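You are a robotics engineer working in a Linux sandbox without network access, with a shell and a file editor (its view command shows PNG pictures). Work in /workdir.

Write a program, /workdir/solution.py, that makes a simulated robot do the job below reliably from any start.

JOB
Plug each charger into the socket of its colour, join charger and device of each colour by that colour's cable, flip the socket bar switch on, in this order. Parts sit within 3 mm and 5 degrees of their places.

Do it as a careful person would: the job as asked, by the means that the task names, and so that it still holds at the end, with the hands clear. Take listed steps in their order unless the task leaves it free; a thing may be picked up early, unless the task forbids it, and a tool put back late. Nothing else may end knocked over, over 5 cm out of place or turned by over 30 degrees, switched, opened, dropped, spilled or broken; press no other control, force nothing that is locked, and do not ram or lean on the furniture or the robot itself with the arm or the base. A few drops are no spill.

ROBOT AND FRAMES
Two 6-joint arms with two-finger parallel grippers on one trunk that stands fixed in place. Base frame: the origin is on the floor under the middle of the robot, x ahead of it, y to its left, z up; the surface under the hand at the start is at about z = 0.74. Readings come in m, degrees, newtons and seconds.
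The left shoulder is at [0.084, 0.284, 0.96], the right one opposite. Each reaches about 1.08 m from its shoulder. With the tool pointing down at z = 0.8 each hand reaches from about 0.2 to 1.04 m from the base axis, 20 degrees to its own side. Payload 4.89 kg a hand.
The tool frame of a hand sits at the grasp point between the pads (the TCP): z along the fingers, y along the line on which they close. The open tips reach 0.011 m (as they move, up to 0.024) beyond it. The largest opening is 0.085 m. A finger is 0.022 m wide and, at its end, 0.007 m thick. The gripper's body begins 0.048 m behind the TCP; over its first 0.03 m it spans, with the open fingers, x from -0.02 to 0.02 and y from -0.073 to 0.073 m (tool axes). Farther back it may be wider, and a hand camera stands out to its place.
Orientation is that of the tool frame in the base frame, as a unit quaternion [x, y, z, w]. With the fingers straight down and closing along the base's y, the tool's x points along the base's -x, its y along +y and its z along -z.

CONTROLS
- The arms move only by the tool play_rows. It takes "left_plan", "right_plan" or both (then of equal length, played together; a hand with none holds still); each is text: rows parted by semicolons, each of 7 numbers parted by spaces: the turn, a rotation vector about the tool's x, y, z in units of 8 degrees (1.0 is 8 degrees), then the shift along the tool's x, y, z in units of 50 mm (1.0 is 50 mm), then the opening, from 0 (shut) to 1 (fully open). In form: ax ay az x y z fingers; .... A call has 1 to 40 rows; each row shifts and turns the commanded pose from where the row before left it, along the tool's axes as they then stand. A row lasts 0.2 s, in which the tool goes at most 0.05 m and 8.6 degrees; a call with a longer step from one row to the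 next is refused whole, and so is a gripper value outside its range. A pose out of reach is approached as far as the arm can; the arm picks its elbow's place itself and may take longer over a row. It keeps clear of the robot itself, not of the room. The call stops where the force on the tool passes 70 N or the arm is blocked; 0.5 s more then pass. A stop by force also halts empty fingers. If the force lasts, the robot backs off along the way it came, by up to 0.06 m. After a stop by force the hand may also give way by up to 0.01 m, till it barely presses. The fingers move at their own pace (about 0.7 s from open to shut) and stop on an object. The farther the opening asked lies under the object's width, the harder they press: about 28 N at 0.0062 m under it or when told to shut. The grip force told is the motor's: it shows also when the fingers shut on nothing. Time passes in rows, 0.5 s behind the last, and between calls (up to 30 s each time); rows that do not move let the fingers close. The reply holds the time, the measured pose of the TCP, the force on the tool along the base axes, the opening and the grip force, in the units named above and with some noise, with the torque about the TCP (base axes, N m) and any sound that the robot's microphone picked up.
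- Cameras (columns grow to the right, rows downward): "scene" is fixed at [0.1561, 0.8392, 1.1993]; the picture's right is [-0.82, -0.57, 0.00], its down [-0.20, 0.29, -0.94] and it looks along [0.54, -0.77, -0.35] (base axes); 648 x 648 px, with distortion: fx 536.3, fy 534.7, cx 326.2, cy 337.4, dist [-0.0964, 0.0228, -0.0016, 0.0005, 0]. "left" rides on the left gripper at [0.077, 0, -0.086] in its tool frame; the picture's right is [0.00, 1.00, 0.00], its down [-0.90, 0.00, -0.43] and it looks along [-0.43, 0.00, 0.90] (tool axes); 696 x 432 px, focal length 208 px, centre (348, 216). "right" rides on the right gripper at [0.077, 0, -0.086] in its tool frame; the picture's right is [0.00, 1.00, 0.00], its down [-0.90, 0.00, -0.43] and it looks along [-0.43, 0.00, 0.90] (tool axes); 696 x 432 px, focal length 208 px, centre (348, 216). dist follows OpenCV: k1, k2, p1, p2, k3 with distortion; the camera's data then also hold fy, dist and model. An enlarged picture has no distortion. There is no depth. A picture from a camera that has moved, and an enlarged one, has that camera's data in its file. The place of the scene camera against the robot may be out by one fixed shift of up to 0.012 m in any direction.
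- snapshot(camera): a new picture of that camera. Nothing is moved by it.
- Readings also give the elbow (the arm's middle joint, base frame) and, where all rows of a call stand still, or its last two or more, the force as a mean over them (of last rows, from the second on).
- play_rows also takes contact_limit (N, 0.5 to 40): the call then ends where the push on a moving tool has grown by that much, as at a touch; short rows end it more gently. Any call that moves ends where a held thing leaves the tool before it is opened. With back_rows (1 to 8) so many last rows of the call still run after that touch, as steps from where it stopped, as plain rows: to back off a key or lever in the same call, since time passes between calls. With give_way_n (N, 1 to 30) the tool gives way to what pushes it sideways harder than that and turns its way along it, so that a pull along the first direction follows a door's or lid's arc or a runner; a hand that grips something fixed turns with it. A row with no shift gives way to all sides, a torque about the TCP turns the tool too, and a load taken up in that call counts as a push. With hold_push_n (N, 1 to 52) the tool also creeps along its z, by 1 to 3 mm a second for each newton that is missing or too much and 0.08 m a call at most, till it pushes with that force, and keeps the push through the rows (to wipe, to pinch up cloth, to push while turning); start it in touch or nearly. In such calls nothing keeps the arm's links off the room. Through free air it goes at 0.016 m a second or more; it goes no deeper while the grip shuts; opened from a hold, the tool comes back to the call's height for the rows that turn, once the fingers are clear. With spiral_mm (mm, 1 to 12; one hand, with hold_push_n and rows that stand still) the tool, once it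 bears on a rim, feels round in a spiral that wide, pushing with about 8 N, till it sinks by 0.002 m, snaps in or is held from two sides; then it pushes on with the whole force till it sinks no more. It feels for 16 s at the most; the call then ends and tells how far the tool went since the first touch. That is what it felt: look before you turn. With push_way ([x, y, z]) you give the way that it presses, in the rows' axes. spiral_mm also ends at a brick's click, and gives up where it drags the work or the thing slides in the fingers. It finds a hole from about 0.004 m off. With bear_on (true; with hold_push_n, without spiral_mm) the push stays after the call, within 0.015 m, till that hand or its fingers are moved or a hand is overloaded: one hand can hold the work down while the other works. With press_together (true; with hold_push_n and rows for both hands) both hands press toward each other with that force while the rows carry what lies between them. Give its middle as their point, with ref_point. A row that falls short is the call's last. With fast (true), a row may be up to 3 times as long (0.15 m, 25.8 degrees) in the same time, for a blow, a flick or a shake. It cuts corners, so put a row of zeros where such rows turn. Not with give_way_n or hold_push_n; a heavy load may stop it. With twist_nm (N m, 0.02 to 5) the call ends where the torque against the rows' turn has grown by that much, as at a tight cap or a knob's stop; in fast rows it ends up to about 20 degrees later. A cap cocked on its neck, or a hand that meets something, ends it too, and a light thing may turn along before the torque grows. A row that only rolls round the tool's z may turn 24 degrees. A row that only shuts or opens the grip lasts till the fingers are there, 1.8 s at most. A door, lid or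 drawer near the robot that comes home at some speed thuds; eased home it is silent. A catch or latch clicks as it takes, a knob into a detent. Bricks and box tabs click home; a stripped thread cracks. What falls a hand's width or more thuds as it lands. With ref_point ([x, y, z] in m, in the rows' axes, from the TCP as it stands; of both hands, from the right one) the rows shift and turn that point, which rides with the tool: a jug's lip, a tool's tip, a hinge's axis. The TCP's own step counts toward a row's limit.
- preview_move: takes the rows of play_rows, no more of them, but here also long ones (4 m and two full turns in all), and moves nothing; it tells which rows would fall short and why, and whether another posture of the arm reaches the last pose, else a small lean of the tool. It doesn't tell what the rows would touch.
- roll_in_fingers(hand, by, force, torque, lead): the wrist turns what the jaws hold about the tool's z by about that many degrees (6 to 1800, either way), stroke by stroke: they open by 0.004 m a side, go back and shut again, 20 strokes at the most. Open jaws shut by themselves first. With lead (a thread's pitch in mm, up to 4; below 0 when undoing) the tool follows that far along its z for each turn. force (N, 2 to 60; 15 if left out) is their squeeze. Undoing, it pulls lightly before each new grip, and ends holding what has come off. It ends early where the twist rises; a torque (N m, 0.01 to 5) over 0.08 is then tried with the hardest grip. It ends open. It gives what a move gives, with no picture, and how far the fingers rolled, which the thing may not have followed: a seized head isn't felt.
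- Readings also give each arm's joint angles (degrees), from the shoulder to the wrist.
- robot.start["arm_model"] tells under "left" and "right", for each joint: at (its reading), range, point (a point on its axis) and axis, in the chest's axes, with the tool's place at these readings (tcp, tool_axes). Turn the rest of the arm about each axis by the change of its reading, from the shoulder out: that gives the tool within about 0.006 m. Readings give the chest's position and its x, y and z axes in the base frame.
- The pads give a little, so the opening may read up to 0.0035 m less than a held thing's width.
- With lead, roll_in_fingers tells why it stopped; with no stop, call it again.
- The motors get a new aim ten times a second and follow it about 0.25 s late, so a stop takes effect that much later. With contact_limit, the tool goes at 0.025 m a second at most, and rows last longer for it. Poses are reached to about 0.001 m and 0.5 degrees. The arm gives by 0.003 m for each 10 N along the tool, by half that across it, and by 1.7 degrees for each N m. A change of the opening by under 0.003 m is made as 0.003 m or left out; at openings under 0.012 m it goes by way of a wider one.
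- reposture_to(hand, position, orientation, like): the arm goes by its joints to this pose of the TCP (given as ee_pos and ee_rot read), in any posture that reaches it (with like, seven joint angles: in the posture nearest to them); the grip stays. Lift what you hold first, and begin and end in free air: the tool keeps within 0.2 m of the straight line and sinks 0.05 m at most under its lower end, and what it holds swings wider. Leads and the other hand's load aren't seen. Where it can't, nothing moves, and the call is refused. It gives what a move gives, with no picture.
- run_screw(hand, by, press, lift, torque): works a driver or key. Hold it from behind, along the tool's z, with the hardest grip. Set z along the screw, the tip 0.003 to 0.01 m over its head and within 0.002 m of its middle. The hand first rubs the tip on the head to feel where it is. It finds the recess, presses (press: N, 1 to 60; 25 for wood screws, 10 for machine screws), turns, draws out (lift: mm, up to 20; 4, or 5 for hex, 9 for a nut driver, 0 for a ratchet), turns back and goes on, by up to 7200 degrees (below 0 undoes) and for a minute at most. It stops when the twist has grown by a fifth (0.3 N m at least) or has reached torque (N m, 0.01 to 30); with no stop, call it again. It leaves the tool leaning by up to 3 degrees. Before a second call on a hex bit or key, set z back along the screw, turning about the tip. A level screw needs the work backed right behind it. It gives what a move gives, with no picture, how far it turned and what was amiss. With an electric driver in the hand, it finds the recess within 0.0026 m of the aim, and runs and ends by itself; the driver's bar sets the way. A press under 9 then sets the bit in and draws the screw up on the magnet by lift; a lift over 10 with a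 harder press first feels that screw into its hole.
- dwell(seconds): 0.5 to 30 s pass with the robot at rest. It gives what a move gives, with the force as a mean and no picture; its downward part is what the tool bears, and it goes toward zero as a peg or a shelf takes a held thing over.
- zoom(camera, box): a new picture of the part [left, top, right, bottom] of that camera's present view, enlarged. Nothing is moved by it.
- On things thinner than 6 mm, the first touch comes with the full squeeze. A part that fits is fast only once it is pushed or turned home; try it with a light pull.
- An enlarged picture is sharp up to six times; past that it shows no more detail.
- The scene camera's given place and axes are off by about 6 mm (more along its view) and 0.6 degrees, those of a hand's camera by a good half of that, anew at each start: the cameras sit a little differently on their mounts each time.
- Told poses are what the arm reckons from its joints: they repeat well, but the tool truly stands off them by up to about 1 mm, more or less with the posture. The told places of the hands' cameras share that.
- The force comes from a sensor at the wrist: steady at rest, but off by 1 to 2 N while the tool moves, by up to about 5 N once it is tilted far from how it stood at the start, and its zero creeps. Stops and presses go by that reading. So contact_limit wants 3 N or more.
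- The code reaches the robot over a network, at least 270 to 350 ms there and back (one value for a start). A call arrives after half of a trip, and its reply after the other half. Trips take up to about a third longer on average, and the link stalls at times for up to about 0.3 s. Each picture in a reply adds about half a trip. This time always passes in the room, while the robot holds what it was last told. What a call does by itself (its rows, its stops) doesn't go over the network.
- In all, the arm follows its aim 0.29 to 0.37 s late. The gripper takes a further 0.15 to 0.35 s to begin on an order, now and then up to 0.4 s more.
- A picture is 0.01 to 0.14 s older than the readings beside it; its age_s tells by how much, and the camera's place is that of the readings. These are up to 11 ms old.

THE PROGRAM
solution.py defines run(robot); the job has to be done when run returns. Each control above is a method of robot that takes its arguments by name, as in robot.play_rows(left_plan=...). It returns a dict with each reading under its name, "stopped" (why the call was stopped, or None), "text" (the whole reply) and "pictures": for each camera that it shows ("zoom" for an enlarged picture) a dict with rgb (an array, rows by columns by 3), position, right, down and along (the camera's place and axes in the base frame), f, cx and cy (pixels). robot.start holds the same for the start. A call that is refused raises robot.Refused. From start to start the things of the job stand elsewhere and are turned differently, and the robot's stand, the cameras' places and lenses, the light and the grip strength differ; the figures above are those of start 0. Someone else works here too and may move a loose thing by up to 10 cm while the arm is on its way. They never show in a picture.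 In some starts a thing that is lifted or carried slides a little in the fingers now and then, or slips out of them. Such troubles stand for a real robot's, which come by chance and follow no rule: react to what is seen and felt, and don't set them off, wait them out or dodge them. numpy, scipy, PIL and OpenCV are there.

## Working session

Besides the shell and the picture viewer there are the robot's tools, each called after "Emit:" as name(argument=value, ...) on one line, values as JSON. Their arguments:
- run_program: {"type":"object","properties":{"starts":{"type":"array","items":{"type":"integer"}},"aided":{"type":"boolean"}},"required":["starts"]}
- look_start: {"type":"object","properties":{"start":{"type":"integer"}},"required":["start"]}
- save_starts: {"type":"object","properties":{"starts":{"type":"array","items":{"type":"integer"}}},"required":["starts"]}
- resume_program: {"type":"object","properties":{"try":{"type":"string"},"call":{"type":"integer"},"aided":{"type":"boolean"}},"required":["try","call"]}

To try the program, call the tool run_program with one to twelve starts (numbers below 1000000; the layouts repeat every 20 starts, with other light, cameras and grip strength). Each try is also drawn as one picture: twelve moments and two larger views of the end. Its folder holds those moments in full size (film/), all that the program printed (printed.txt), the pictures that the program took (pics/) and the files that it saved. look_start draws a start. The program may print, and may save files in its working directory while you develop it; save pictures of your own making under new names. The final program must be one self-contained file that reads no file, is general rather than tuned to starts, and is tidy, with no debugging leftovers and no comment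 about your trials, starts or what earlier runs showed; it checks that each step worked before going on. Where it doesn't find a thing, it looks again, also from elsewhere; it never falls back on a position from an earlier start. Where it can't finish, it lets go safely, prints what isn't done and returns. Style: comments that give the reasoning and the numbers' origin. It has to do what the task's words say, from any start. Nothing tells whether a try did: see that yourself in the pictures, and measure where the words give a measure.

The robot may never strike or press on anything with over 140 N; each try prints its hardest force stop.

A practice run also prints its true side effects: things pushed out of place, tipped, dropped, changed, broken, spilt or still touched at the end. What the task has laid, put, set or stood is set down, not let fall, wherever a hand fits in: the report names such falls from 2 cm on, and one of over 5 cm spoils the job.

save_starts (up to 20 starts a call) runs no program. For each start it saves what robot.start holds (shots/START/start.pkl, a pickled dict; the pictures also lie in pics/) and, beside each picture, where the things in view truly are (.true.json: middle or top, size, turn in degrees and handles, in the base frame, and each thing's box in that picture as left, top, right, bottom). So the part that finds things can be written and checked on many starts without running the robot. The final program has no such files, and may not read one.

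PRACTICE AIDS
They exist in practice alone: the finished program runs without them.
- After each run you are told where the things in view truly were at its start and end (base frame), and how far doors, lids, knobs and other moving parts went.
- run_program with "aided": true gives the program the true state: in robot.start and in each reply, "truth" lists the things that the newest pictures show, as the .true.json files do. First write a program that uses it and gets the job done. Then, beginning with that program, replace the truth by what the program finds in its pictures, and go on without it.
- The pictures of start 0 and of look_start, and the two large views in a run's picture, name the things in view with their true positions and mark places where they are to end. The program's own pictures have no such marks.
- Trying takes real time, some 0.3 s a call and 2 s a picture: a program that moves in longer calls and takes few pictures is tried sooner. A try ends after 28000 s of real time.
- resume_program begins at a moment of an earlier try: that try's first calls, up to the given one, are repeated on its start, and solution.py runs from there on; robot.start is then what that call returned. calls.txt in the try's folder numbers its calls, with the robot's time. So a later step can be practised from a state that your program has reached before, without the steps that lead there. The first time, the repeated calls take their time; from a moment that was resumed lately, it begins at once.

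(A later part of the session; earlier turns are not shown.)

View /workdir/v/a.png

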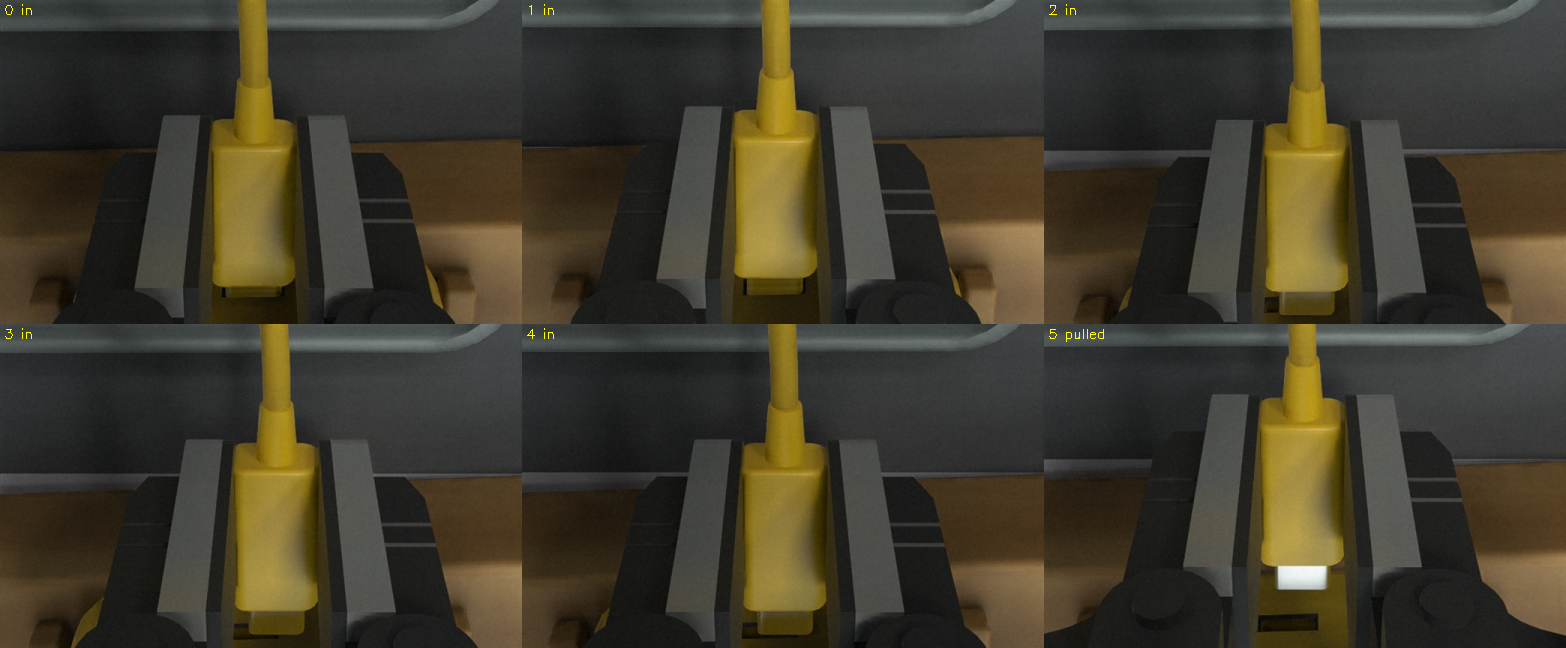

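View /workdir/runs/012_start20/film.png

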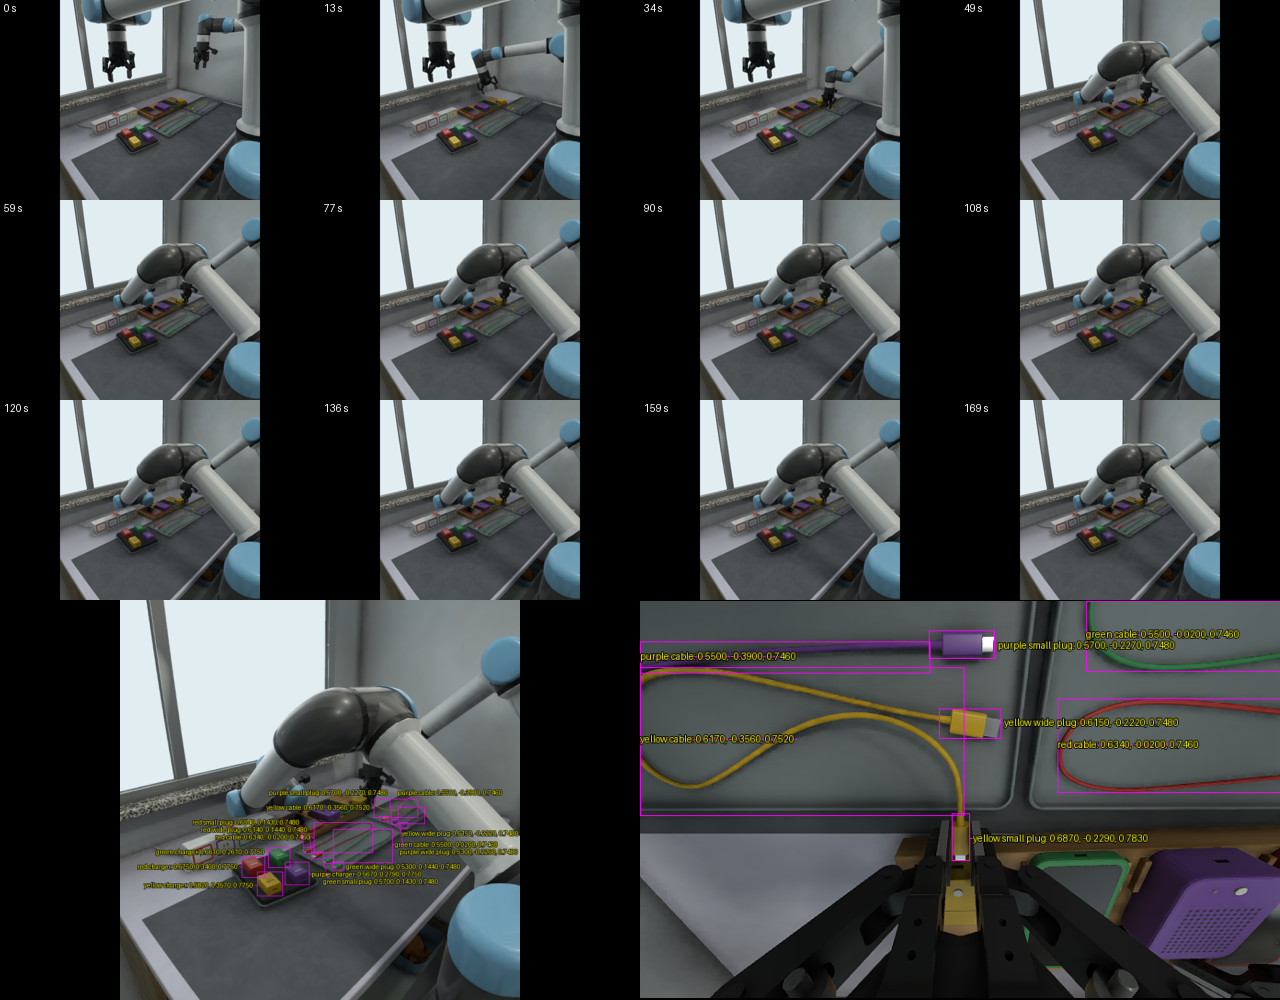

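```bash
cd /workdir; sed -n 31,46p runs/012*/printed.txt | cut -c1-200
```

```text
push 16.5 [12.1 -1.6 -0.2] [-0.35 -1.26 -0.58] [-13.47  -8.93   6.91] [0.6, 3.7, 15.2] 
offset 0 0.9 [-0.5  0.4  0.8]
push 1.5 [ 1.2 -0.5  1.3] [-0.46 -0.92 -0.  ] [0.05 0.33 0.39] [0.0, 4.0, 16.2] 
push 3.0 [ 2.7 -0.3  0.8] [-0.46 -0.92 -0.  ] [-0.21  0.26  0.54] [-0.2, 3.9, 15.8] 
push 4.5 [ 3.6 -0.3  1.2] [-0.46 -0.92 -0.  ] [-0.26  0.19  0.23] [0.1, 4.2, 15.7] 
push 6.0 [ 5.9 -0.3  0.8] [-0.46 -0.92 -0.  ] [-0.25 -0.17  0.44] [-0.4, 3.9, 16.2] 
push 7.5 [ 7.1 -0.3  1.4] [-0.46 -0.92 -0.  ] [-0.73  0.08  0.47] [-0.5, 3.6, 15.5] 
push 9.0 [ 9.  -0.3  1. ] [-0.46 -0.92 -0.  ] [-0.19  0.01  0.71] [-0.3, 3.5, 16.3] 
push 10.5 [ 9.6 -0.2  1.3] [-0.46 -0.92 -0.  ] [-1.06 -0.48  1.12] [0.0, 3.5, 15.7] 
push 12.0 [10.  -0.1  1.3] [-0.34 -1.15 -0.12] [-6.26 -1.85  3.47] [0.3, 3.9, 15.4] 
push 13.5 [11.6 -0.7  1.3] [-0.34 -1.15 -0.12] [-8.62 -0.98  2.91] [0.7, 3.8, 15.3] 
push 15.0 [11.8 -0.7  1.4] [-0.35 -1.26 -0.12] [-12.37  -1.99   3.86] [1.6, 3.6, 15.2] 
push 16.5 [13.6 -1.1  1.4] [-0.35 -1.26 -0.23] [-11.41  -2.78   2.76] [2.3, 4.1, 15.3] 
offset 0.9 0 [-1.8  0.6  0.3]
push 1.5 [1.7 1.1 0.2] [-0.35 -0.46 -0.46] [0.02 0.68 0.56] [1.6, 4.0, 16.0] 
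push 3.0 [2.7 1.2 0.5] [-0.46 -0.46 -0.46] [ 0.24 -0.05  0.23] [1.6, 4.3, 16.0] 
```

```bash
cd /workdir; grep -E " x[0-9.]+ | cl | plain " runs/006_start0/printed.txt runs/007_start0/printed.txt runs/008_start0/printed.txt | cut -c1-250 | sed 's/runs.//; s/printed.txt//' | head -60
```

```text
006_start0/:l x10 t 27.9 [0.7687 0.4113 0.792 ] e [ 0.3 -0.3  0. ] [ 0.2  0.  -0.2] F [-0.31  0.34 -0.12] T [-0.07, -0.08, 0.0] o 0.04 27.5  
006_start0/:l x12 t 29.5 [0.7706 0.411  0.7919] e [ 0.2 -0.6 -0.1] [ 0.2  0.  -0.2] F [-1.09  0.01 -0.02] T [-0.07, -0.07, -0.01] o 0.04 27.8  
006_start0/:l x14 t 31.0 [0.7706 0.4111 0.792 ] e [-1.8 -0.5  0. ] [-0.2  0.1 -0.1] F [-8.02 -0.3   1.46] T [-0.03, 0.01, 0.03] o 0.04 27.4  
006_start0/:l x16 t 32.6 [0.7707 0.411  0.792 ] e [-3.7 -0.6  0. ] [-0.2  0.2 -0.1] F [-12.87   0.28   2.65] T [-0.04, 0.01, 0.08] o 0.04 27.7  
006_start0/:l x18 t 34.1 [0.7708 0.4111 0.7921] e [-5.6 -0.5  0.1] [-0.3  0.5 -0.1] F [-19.53  -0.19   4.14] T [-0.08, 0.02, 0.03] o 0.04 27.8  
006_start0/:l x20 t 35.7 [0.7711 0.4113 0.7911] e [-7.3 -0.3 -0.9] [-0.3  0.7 -0.1] F [-22.19   0.69   3.63] T [-0.03, 0.08, 0.04] o 0.04 28.0  
006_start0/:l x22 t 37.2 [0.7724 0.4112 0.7896] e [-8.  -0.4 -2.4] [-0.3  1.  -0.1] F [-26.09  -0.42   1.4 ] T [0.01, 0.12, 0.04] o 0.04 27.8  
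006_start0/:l x10 t 55.4 [0.7685 0.2595 0.7924] e [ 0.1 -0.1  0.4] [-0.1 -0.1  0.1] F [-0.63 -0.14 -0.36] T [0.0, -0.1, 0.0] o 0.04 27.3  
006_start0/:l x12 t 56.9 [0.771  0.2597 0.7922] e [0.6 0.1 0.2] [-0.1 -0.1  0.1] F [-0.09  0.03 -0.51] T [-0.06, -0.04, -0.01] o 0.04 27.9  
006_start0/:l x14 t 58.5 [0.7714 0.2596 0.7924] e [-1.   0.   0.4] [-0.1  0.   0.1] F [-4.76  0.91  0.48] T [-0.03, -0.09, -0.01] o 0.04 27.4  
006_start0/:l x16 t 60.0 [0.7715 0.2597 0.7926] e [-2.9  0.1  0.6] [-0.1  0.2  0. ] F [-11.94   1.22   2.57] T [-0.07, -0.01, -0.06] o 0.04 27.0  
006_start0/:l x18 t 61.5 [0.7715 0.2597 0.7927] e [-4.9  0.1  0.7] [-0.1  0.5  0. ] F [-16.34   1.81   3.65] T [-0.01, -0.04, -0.05] o 0.04 27.6  
006_start0/:l x20 t 63.1 [0.7716 0.2598 0.7922] e [-6.8  0.2  0.2] [0.  0.9 0. ] F [-21.89   1.51   3.56] T [0.04, 0.07, -0.03] o 0.04 27.7  
006_start0/:l x22 t 64.7 [0.7728 0.2596 0.7903] e [-7.6  0.  -1.7] [0.  1.1 0. ] F [-25.33   2.05   2.57] T [0.06, 0.21, 0.01] o 0.04 27.5  
007_start0/:l x0.0 t 13.4 [0.737 0.388 0.843] e [-0.1 -0.4 -0.4] [-0.2 -0.   0.1] F [-0.57  0.2   0.4 ] T [-0.05, -0.1, 0.01] o 0.0 22.6  
007_start0/:l x2.0 t 15.0 [0.739 0.388 0.844] e [ 0.1  0.  -0.1] [-0.2 -0.   0.1] F [-0.25 -0.36  0.33] T [0.0, -0.02, -0.01] o 0.0 22.6  
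007_start0/:l x4.0 t 16.6 [0.741 0.388 0.844] e [-0.1 -0.3  0.1] [-0.2 -0.   0.1] F [-0.43  0.26  0.04] T [-0.09, -0.07, 0.0] o 0.0 22.6  
007_start0/:l x6.0 t 18.1 [0.743 0.388 0.844] e [0.2 0.1 0.1] [-0.2 -0.   0.1] F [-0.27  0.13  0.41] T [-0.01, -0.08, -0.01] o 0.0 22.3  
007_start0/:l x8.0 t 19.7 [0.745 0.388 0.844] e [-0.1 -0.1  0. ] [-0.2 -0.   0.1] F [-0.34 -0.03  0.07] T [-0.07, -0.07, 0.0] o 0.0 22.2  
007_start0/:l x10.0 t 21.2 [0.747 0.388 0.844] e [-0.2  0.1  0.2] [-0.2 -0.   0.1] F [-0.5   0.   -0.02] T [0.01, -0.09, 0.0] o 0.0 22.2  
007_start0/:l x12.0 t 22.9 [0.749 0.388 0.844] e [-0.4 -0.2  0. ] [-0.2 -0.   0.1] F [-0.37 -0.06  0.18] T [-0.01, -0.05, 0.0] o 0.0 22.1  
007_start0/:l x14.0 t 24.4 [0.751 0.388 0.844] e [0.2 0.  0.1] [-0.2 -0.   0.1] F [-0.2   0.18  0.12] T [-0.06, -0.06, 0.0] o 0.0 22.3  
007_start0/:l x16.0 t 25.9 [0.753 0.388 0.844] e [-0.3 -0.5  0.3] [-0.2 -0.   0.1] F [-0.49  0.3   0.49] T [-0.06, -0.1, 0.0] o 0.0 23.2  
007_start0/:l x18.0 t 27.5 [0.755 0.388 0.844] e [-0.1 -0.4  0.1] [-0.2 -0.   0.1] F [-0.27  0.05  0.54] T [0.0, -0.08, 0.01] o 0.0 22.4  
007_start0/:l x20.0 t 29.1 [0.757 0.388 0.844] e [-0.1  0.1  0. ] [-0.2 -0.   0.1] F [-0.33 -0.19  0.45] T [-0.01, -0.07, 0.0] o 0.0 23.0  
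007_start0/:l x22.0 t 30.6 [0.759 0.388 0.843] e [ 0.  -0.3 -0.4] [-0.2 -0.   0.1] F [-0.25 -0.14  0.42] T [-0.03, -0.08, -0.01] o 0.0 22.5  
007_start0/:l x24.0 t 32.2 [0.762 0.388 0.843] e [ 0.4 -0.1 -0.4] [-0.2 -0.   0.1] F [-0.42  0.07  0.38] T [-0.02, -0.06, 0.0] o 0.0 22.8  
007_start0/:l x26.0 t 33.8 [0.763 0.388 0.844] e [-0.3 -0.3 -0.3] [-0.2 -0.   0.1] F [-0.46 -0.28  0.38] T [0.02, -0.09, 0.0] o 0.0 22.9  
007_start0/:l cl t 55.8 [0.787 0.26  0.791] e [-7.   0.3 -0.6] [ 0.2  0.8 -0.2] F [-21.8   1.    2.9] T [0.04, 0.02, 0.05] o 0.04 27.4  ['heard: snap']
007_start0/:l plain t 79.3 [0.787 0.183 0.79 ] e [-5.2 -0.2 -0.9] [0.  0.6 0.1] F [-16.72   0.12   0.58] T [0.03, 0.11, -0.02] o 0.04 27.7  ['heard: snap']
007_start0/:l plain t 101.7 [0.786 0.336 0.792] e [-5.8 -0.4 -0.5] [ 0.1  0.8 -0. ] F [-17.42   0.55   1.62] T [-0.06, 0.05, -0.01] o 0.04 27.9  ['heard: snap']
008_start0/:l x0.0 t 135.5 [0.7404 0.2596 0.8049] e [-0.3 -0.1  0.6] [0.1 0.1 0.1] F [-1.   -1.02  0.08] T [0.12, -0.15, -0.04] o 0.0159 27.8  
008_start0/:l x1.5 t 137.0 [0.7406 0.2596 0.8051] e [-1.6 -0.1  0.8] [0.1 0.4 0.2] F [-4.97 -0.21  1.14] T [0.13, -0.07, 0.0] o 0.0159 28.0  
008_start0/:l x3.0 t 138.6 [0.7407 0.2597 0.8051] e [-3.   0.   0.8] [-0.   0.6  0.2] F [-11.07  -0.63   2.28] T [0.14, 0.06, 0.04] o 0.0159 27.6  
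008_start0/:l x4.5 t 140.2 [0.7408 0.2597 0.8052] e [-4.4  0.   0.9] [-0.   0.7  0.2] F [-13.75  -1.47   2.92] T [0.08, 0.1, 0.04] o 0.0159 27.7  
008_start0/:l x6.0 t 141.7 [0.7409 0.2597 0.8051] e [-5.8  0.   0.8] [0.1 0.9 0.3] F [-18.52  -0.83   6.22] T [0.13, 0.17, 0.09] o 0.0159 27.2  
```

```bash
cd /workdir; ls; ls src runs; cat src/core.py
```

```text
cal0.py
cal1.py
cal2.py
cal3.py
lm.py
m1.py
m2.py
m3.py
mont.py
orth.py
pf.py
pf2.py
pics
runs
shots
solution.py
src
start0
v
vis0.py
runs:
002_start0
003_start0
004_start0
005_start0
006_start0
007_start0
008_start0
009_start0
010_start0
011_start20
011_start40
012_start20

src:
base0.py
base1.py
core.py
ex1.py
ex2.py
ex3.py
ex4.py
ex5.py
ex6.py
ex7.py
ex8.py
ex9.py
exlib.py
exlib2.py
vis0.py
import numpy as np, cv2, pickle, time
from scipy import ndimage
from scipy.optimize import least_squares
from scipy.spatial.transform import Rotation as Rot
np.set_printoptions(precision=2,suppress=True,linewidth=200)
LOG=[]
X, Y, Z = np.eye(3)
DOWN = np.diag([-1.0, 1.0, -1.0])
MOUNT = np.array([77.0, 0.0, -86.0])
TINT = dict(red=[1,-.5,-.5],yellow=[.6,.4,-1],green=[-.8,1,-.2],purple=[.2,-1,.8],dark=[-.33,-.33,-.33],light=[.33,.33,.33])
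def turned(yaw=0, pitch=0, roll=0):
    return Rot.from_euler('ZYX',[yaw,-pitch,roll],degrees=True).as_matrix()
def angles(R):
    return Rot.from_matrix(R).as_euler('ZYX',degrees=True)*[1,-1,1]
def tool(yaw=0, pitch=0, roll=0):
    return turned(yaw,pitch,roll) @ DOWN
def cube(c, r):
    return np.array(c)+np.array([[i,j,k] for i in (-1,1) for j in (-1,1) for k in (-1,1)])*r
class View:
    def __init__(s,pic,offset,mount):
        s.pic=pic; s.rgb=pic['rgb']; s.f=pic['f']; s.c=np.array([pic['cx']-.5,pic['cy']-.5])
        Rc=Rot.from_matrix(np.array([pic['right'],pic['down'],pic['along']]).T).as_matrix()
        s.C=np.array(pic['position'])*1000-offset+Rc@mount[:3]; s.R=Rc@Rot.from_rotvec(mount[3:]*1e-3).as_matrix(); s.sig={}
    def px(s,P):
        d=(np.asarray(P)-s.C)@s.R; return s.c+s.f*d[...,:2]/d[...,2:]
    def ray(s,uv):
        uv=np.asarray(uv,float); return np.concatenate([(uv-s.c)/s.f,np.ones(uv.shape[:-1]+(1,))],-1)@s.R.T
    def hit(s,uv,P,n):
        d=s.ray(uv); return s.C+d*(((np.array(P)-s.C)@n)/(d@n))[...,None]
    def signal(s,c):
        if c not in s.sig:
            im=cv2.GaussianBlur(s.rgb.astype(np.float32),(0,0),.9); lum=im.mean(2)+15
            if c in('grey','dark'): s.sig[c]=-60*np.log(lum)
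            elif c[0]=='-': s.sig[c]=-s.signal(c[1:])
            else: s.sig[c]=100*(im@np.float32(TINT[c]))/lum
        return s.sig[c]
    def edges(v,c,uv,n,reach,thr=1.0):
        t=np.stack([-n[:,1],n[:,0]],1); s=np.arange(-reach-1,reach+1.01,.25)
        q=uv[:,None,None]+n[:,None,None]*s[None,:,None,None]+np.arange(-2,3)[None,None,:,None]*t[:,None,None]
        prof=ndimage.map_coordinates(v.signal(c),[q[...,1],q[...,0]],order=1,cval=np.nan).mean(2)
        ok=~np.isnan(prof).any(1)
        gr=-ndimage.gaussian_filter1d(np.nan_to_num(prof),3,axis=1,order=1,mode='nearest')*4
        if c=='grey': gr=abs(gr)
        j=gr.argmax(1); ok&=(j>2)&(j<len(s)-3); j=np.clip(j,1,len(s)-2); r=np.arange(len(j))
        a,b,c=gr[r,j-1],gr[r,j],gr[r,j+1]; off=s[j]+.125*(a-c)/(a-2*b+c-1e-9)
        return uv+n*off[:,None],ok&(b>thr)
class Hand:
    def __init__(s, robot, side):
        s.robot, s.side = robot, side
        s.read(robot.start); s.grip = min(1,s.opening/85) if robot.start[side+'_finger_force']<5 else 0.0
        s.sync(); s.mount=np.zeros(6)
        pic=robot.start['pictures'].get(side) if robot.start.get('pictures') else None
        s.offset=np.array(pic['position'])*1000-s.p-s.R@MOUNT if pic else None
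    def read(s, r):
        s.r = r
        s.p = np.array(r[s.side+'_ee_pos'])*1000; s.R = Rot.from_quat(r[s.side+'_ee_rot']).as_matrix()
        s.opening = r[s.side+'_opening']*1000; s.F = np.array(r.get(s.side+'_mean force',r[s.side+'_contact_force']))
    def rows(s, way, step=45, turn=8.0):
        p, R = s.ap, s.aR; out = []
        for q, Q in way:
            q = np.array(q, float)
            rv = Rot.from_matrix(R.T @ Q).as_rotvec()
            n = int(max(1, np.ceil(np.linalg.norm(q-p)/step), np.ceil(np.degrees(np.linalg.norm(rv))/turn)))
            d = (q-p)/n
            for i in range(n):
                out.append([*np.degrees(rv/n)/8, *(R.T @ d)/50, s.grip])
                R = R @ Rot.from_rotvec(rv/n).as_matrix()
            p = q
        return out
    def play(s, rows, **kw):
        txt = '; '.join(' '.join('%.5f' % v for v in r) for r in rows)
        r = s.robot.play_rows(**{s.side+'_plan': txt}, **kw); s.read(r)
        return r
    def extra(s):
        return [l for l in s.r['text'].split('\n') if not l.startswith(('left_','right_','chest','t:','left joints','right joints'))]
    def go(s, *way, step=45, turn=8.0, still=0, free=True, tag='', **kw):
        rows = s.rows(way, step, turn) + [[0]*6+[s.grip]]*still
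        while len(rows)>40: s.play(rows[:40]); rows=rows[40:]
        r = s.play(rows, **kw)
        s.ap, s.aR = np.array(way[-1][0],float), way[-1][1]
        e=s.p-s.ap; er=Rot.from_matrix(s.R@s.aR.T).as_rotvec()
        if tag is not None: print(s.side[0], tag, 't',r['t'], s.p, 'e',np.round(e,1),np.round(np.degrees(er),1), 'F', s.F, 'o %.1f'%s.opening, r['stopped'] or '', s.extra() or '')
        if r['stopped'] or (free and np.linalg.norm(e)>2): s.sync()
        elif free:
            s.n=min(s.n+1,6); s.ap=s.ap+e/s.n; s.aR=Rot.from_rotvec(er/s.n).as_matrix()@s.aR
        return r
    def sync(s): s.ap, s.aR, s.n = s.p.copy(), s.R.copy(), 1
    def fingers(s, w):
        s.grip = min(1, w/85); r=s.play([[0]*6+[s.grip]]); print(s.side[0],'fingers',w,'-> %.1f'%s.opening,r[s.side+'_finger_force'],s.p,s.F,s.extra() or ''); return r
    def look(a, pts=None, margin=0.0, tag=''):
        if pts is None: box=[0,0,696,432]
        else:
            AX=np.array([[0,1,0],[-0.9025,0,-0.4307],[-0.4307,0,0.9025]]).T
            d=(np.array(pts)-a.p-a.R@MOUNT)@(a.R@AX)-a.mount[:3]; uv=d[:,:2]/d[:,2:]*208.1+[348,216]
            lo, hi = uv.min(0)-margin, uv.max(0)+margin
            c = (lo+hi)/2; w = min(696,max(116, hi[0]-lo[0], (hi[1]-lo[1])*696/432)); h = w*432/696
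            c = np.clip(c,[w/2,h/2],[696-w/2,432-h/2]); box=[int(round(v)) for v in (c[0]-w/2,c[1]-h/2,c[0]+w/2,c[1]+h/2)]
        pic = a.robot.zoom(camera=a.side, box=box)['pictures']['zoom']
        if a.offset is None: a.offset=np.array(pic['position'])*1000-a.p-a.R@MOUNT
        LOG.append(dict(side=a.side,p=a.p,R=a.R,pic=pic,tag=tag,offset=a.offset,mount=a.mount.copy())); return View(pic,a.offset,a.mount)
def vantage(target, dist, yaw, pitch, roll=0, up=8):
    R = tool(yaw,pitch,roll); a = np.radians(25.5-up)
    return np.array(target) - dist*(R @ [-np.sin(a),0,np.cos(a)]) - R @ MOUNT, R
def solve_mount(pics,offset):
    sift=cv2.SIFT_create(1500,contrastThreshold=0.01)
    F=[]
    for p in pics:
        k,d=sift.detectAndCompute(cv2.cvtColor(p['rgb'],cv2.COLOR_RGB2GRAY),None); F.append((np.array([q.pt for q in k])-0.25,d))
    n=len(pics); UV=np.full((len(F[0][0]),n,2),np.nan); UV[:,0]=F[0][0]
    V=[View(p,offset,np.zeros(6)) for p in pics]
    for j in range(1,n):
        for a,b in cv2.BFMatcher().knnMatch(F[0][1],F[j][1],k=2):
            if a.distance<0.8*b.distance:
                d0,d1=V[0].ray(F[0][0][a.queryIdx]),V[j].ray(F[j][0][a.trainIdx]); c=np.cross(d0,d1)
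                if abs((V[0].C-V[j].C)@c)/np.linalg.norm(c)<12: UV[a.queryIdx,j]=F[j][0][a.trainIdx]
    def res(x,UV):
        V=[View(p,offset,x) for p in pics]; M=~np.isnan(UV[...,0]); U=np.nan_to_num(UV)
        D=np.stack([v.ray(U[:,j]) for j,v in enumerate(V)],1); D/=np.linalg.norm(D,axis=2,keepdims=True)
        A=(np.eye(3)-D[...,None]*D[...,None,:])*M[...,None,None]
        P=np.linalg.solve(A.sum(1)+1e-9*np.eye(3),np.einsum('tvij,vj->ti',A,np.array([v.C for v in V]))[...,None])[...,0]
        return np.stack([v.px(P)-U[:,j] for j,v in enumerate(V)],1)*M[...,None],P
    x=np.zeros(6)
    UV=UV[(~np.isnan(UV[...,0])).sum(1)>=2]
    for scale,lim in ((4,25),(2,8),(1,3),(.5,1.5),(.3,1.2)):
        e,P=res(x,UV); dist=(P-V[0].C)@V[0].R[:,2]
        keep=(np.abs(e).max((1,2))<lim)&(dist>150)&(dist<600)
        U=UV[keep]; M=~np.isnan(U[...,0])
        s=least_squares(lambda x:np.r_[res(x,U)[0][M].ravel(),x/[6,6,6,8,8,8]*.3],x,loss='cauchy',f_scale=scale); x=s.x
    cov=np.linalg.inv(s.jac.T@s.jac)*0.3**2
    print('mount',x,'sd',np.sqrt(np.diag(cov)),'tracks',len(U),'per view',M.sum(0),'med %.2f'%np.median(np.abs(s.fun)))
    return x
def calibrate(h,T):
    pics=[]; T=np.array(T,float)
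    for shift,yaw,pitch,roll in (((0,0,0),0,0,0),((0,70,0),0,0,0),((0,0,0),35,0,20),((-20,0,0),0,22,0),((0,0,0),-35,0,-20),((-50,-40,0),0,0,0)):
        p,R=vantage(T,250,yaw,pitch,roll); h.go((p+shift,R),still=1,tag='cal')
        pics.append(h.look(cube(T,[70,130,0]),0,'cal').pic)
    h.mount=solve_mount(pics,h.offset)
def rbox(L,Wd,H,r,ch):
    V=[]
    for x,ins in ((-L/2,ch),(-L/2+ch,0),(L/2-ch,0),(L/2,ch)):
        for sy in (-1,1):
            for sz in (-1,1):
                for a in np.linspace(0,np.pi/2,5):
                    V.append((x,sy*(Wd/2-r+(r-ins)*np.cos(a)),sz*(H/2-r+(r-ins)*np.sin(a))))
    return np.array(V)
def hull(v,P,gap=6):
    uv=v.px(P); h=cv2.convexHull(uv.astype(np.float32),returnPoints=False)[:,0]; c=uv[h].mean(0)
    I=[];J=[];A=[];N=[]
    for i,j in zip(h,np.roll(h,-1)):
        d=uv[j]-uv[i]; l=np.linalg.norm(d); k=int(l/gap)
        if k<1: continue
        n=np.array([d[1],-d[0]])/l; n*=np.sign(n@(uv[i]-c))
        for a in (np.arange(k)+.5)/k: I.append(i);J.append(j);A.append(a);N.append(n)
    return np.array(I),np.array(J),np.array(A)[:,None],np.array(N)
def placed(verts,x): return verts@turned(*x[3:6]).T+x[:3]
def fit(views,parts,x,sigma,reaches,gap=4,tag=None):
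    x=np.array(x,float); x0=x.copy(); sigma=np.array(sigma,float)
    for reach in reaches:
        obs=[]; total=0
        for c,verts,keep in parts:
            if c=='grey' and reach>8: continue
            for v in views:
                I,J,A,N=hull(v,placed(verts,x),gap)
                if not len(I): continue
                P=verts[I]*(1-A)+verts[J]*A; k=keep(P) if keep else np.ones(len(P),bool); total+=k.sum()
                q,ok=v.edges(c,v.px(placed(P,x)),N,reach); ok&=k
                obs.append((v,verts,P[ok],N[ok],q[ok]))
        def res(x):
            R=turned(*x[3:])
            return np.concatenate([((v.px(P@R.T+x[:3])-q)*N).sum(1) for v,_,P,N,q in obs]+[(x-x0)/sigma*.7])
        s=least_squares(res,x,loss='cauchy',f_scale=max(.6,reach/5),x_scale=np.minimum(sigma,1)); x=s.x
    if tag:
        print('   fit',tag,x,'med %.2f'%np.median(np.abs(s.fun)),'support %.2f'%((abs(s.fun[:-6])<1.2).sum()/total),total)
        ims={}
        for v,verts,P,N,q in obs:
            im=ims.setdefault(id(v),v.rgb[...,::-1].copy()); cv2.polylines(im,[(cv2.convexHull(v.px(placed(verts,x)).astype(np.float32))*16).astype(np.int32)],True,(255,255,0),1,cv2.LINE_AA,4)
            for u in q: cv2.circle(im,tuple(np.round(u).astype(int)),1,(0,0,255),-1)
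        cv2.imwrite('fit_%02d_%s.jpg'%(len(LOG),tag),np.hstack(list(ims.values())))
    return x
def rect(w,h): return cube([0,0,0],[0,w/2,h/2])[:4]
DIMS=dict(wide=[23.5,16.1,9.0,2.5,.5,10,12,4.6,.1],small=[23.5,12.6,8.1,2.5,.35,6.7,7.5,2.6,1.0])
def plug(c,kind,held=False):
    L,W,H,r,ch,sl,sw,sh,sr=DIMS[kind]
    body=rbox(L,W,H,r,ch); shell=rbox(sl,sw,sh,sr,.05)+[L/2+sl/2,0,0]
    return [(c,body,lambda P:((P[:,0]>-10)|(abs(P[:,1])>3.4))&((abs(P[:,0])>10.5)|(not held))),('grey',shell,lambda P:P[:,0]>L/2+3.5)]
def charger(c): return [(c,rbox(56.5,40.1,27.1,5,1.2),None)]
def socket(c):
    k=lambda P:(abs(P[:,1])<21)|(abs(P[:,2])<15)
    return [(c,rect(63,51.7),k),('-'+c,rect(52.4,41.1),k)]
def run(robot):
    try: main(robot)
    finally: pickle.dump(LOG, open('log.pkl','wb'))
```

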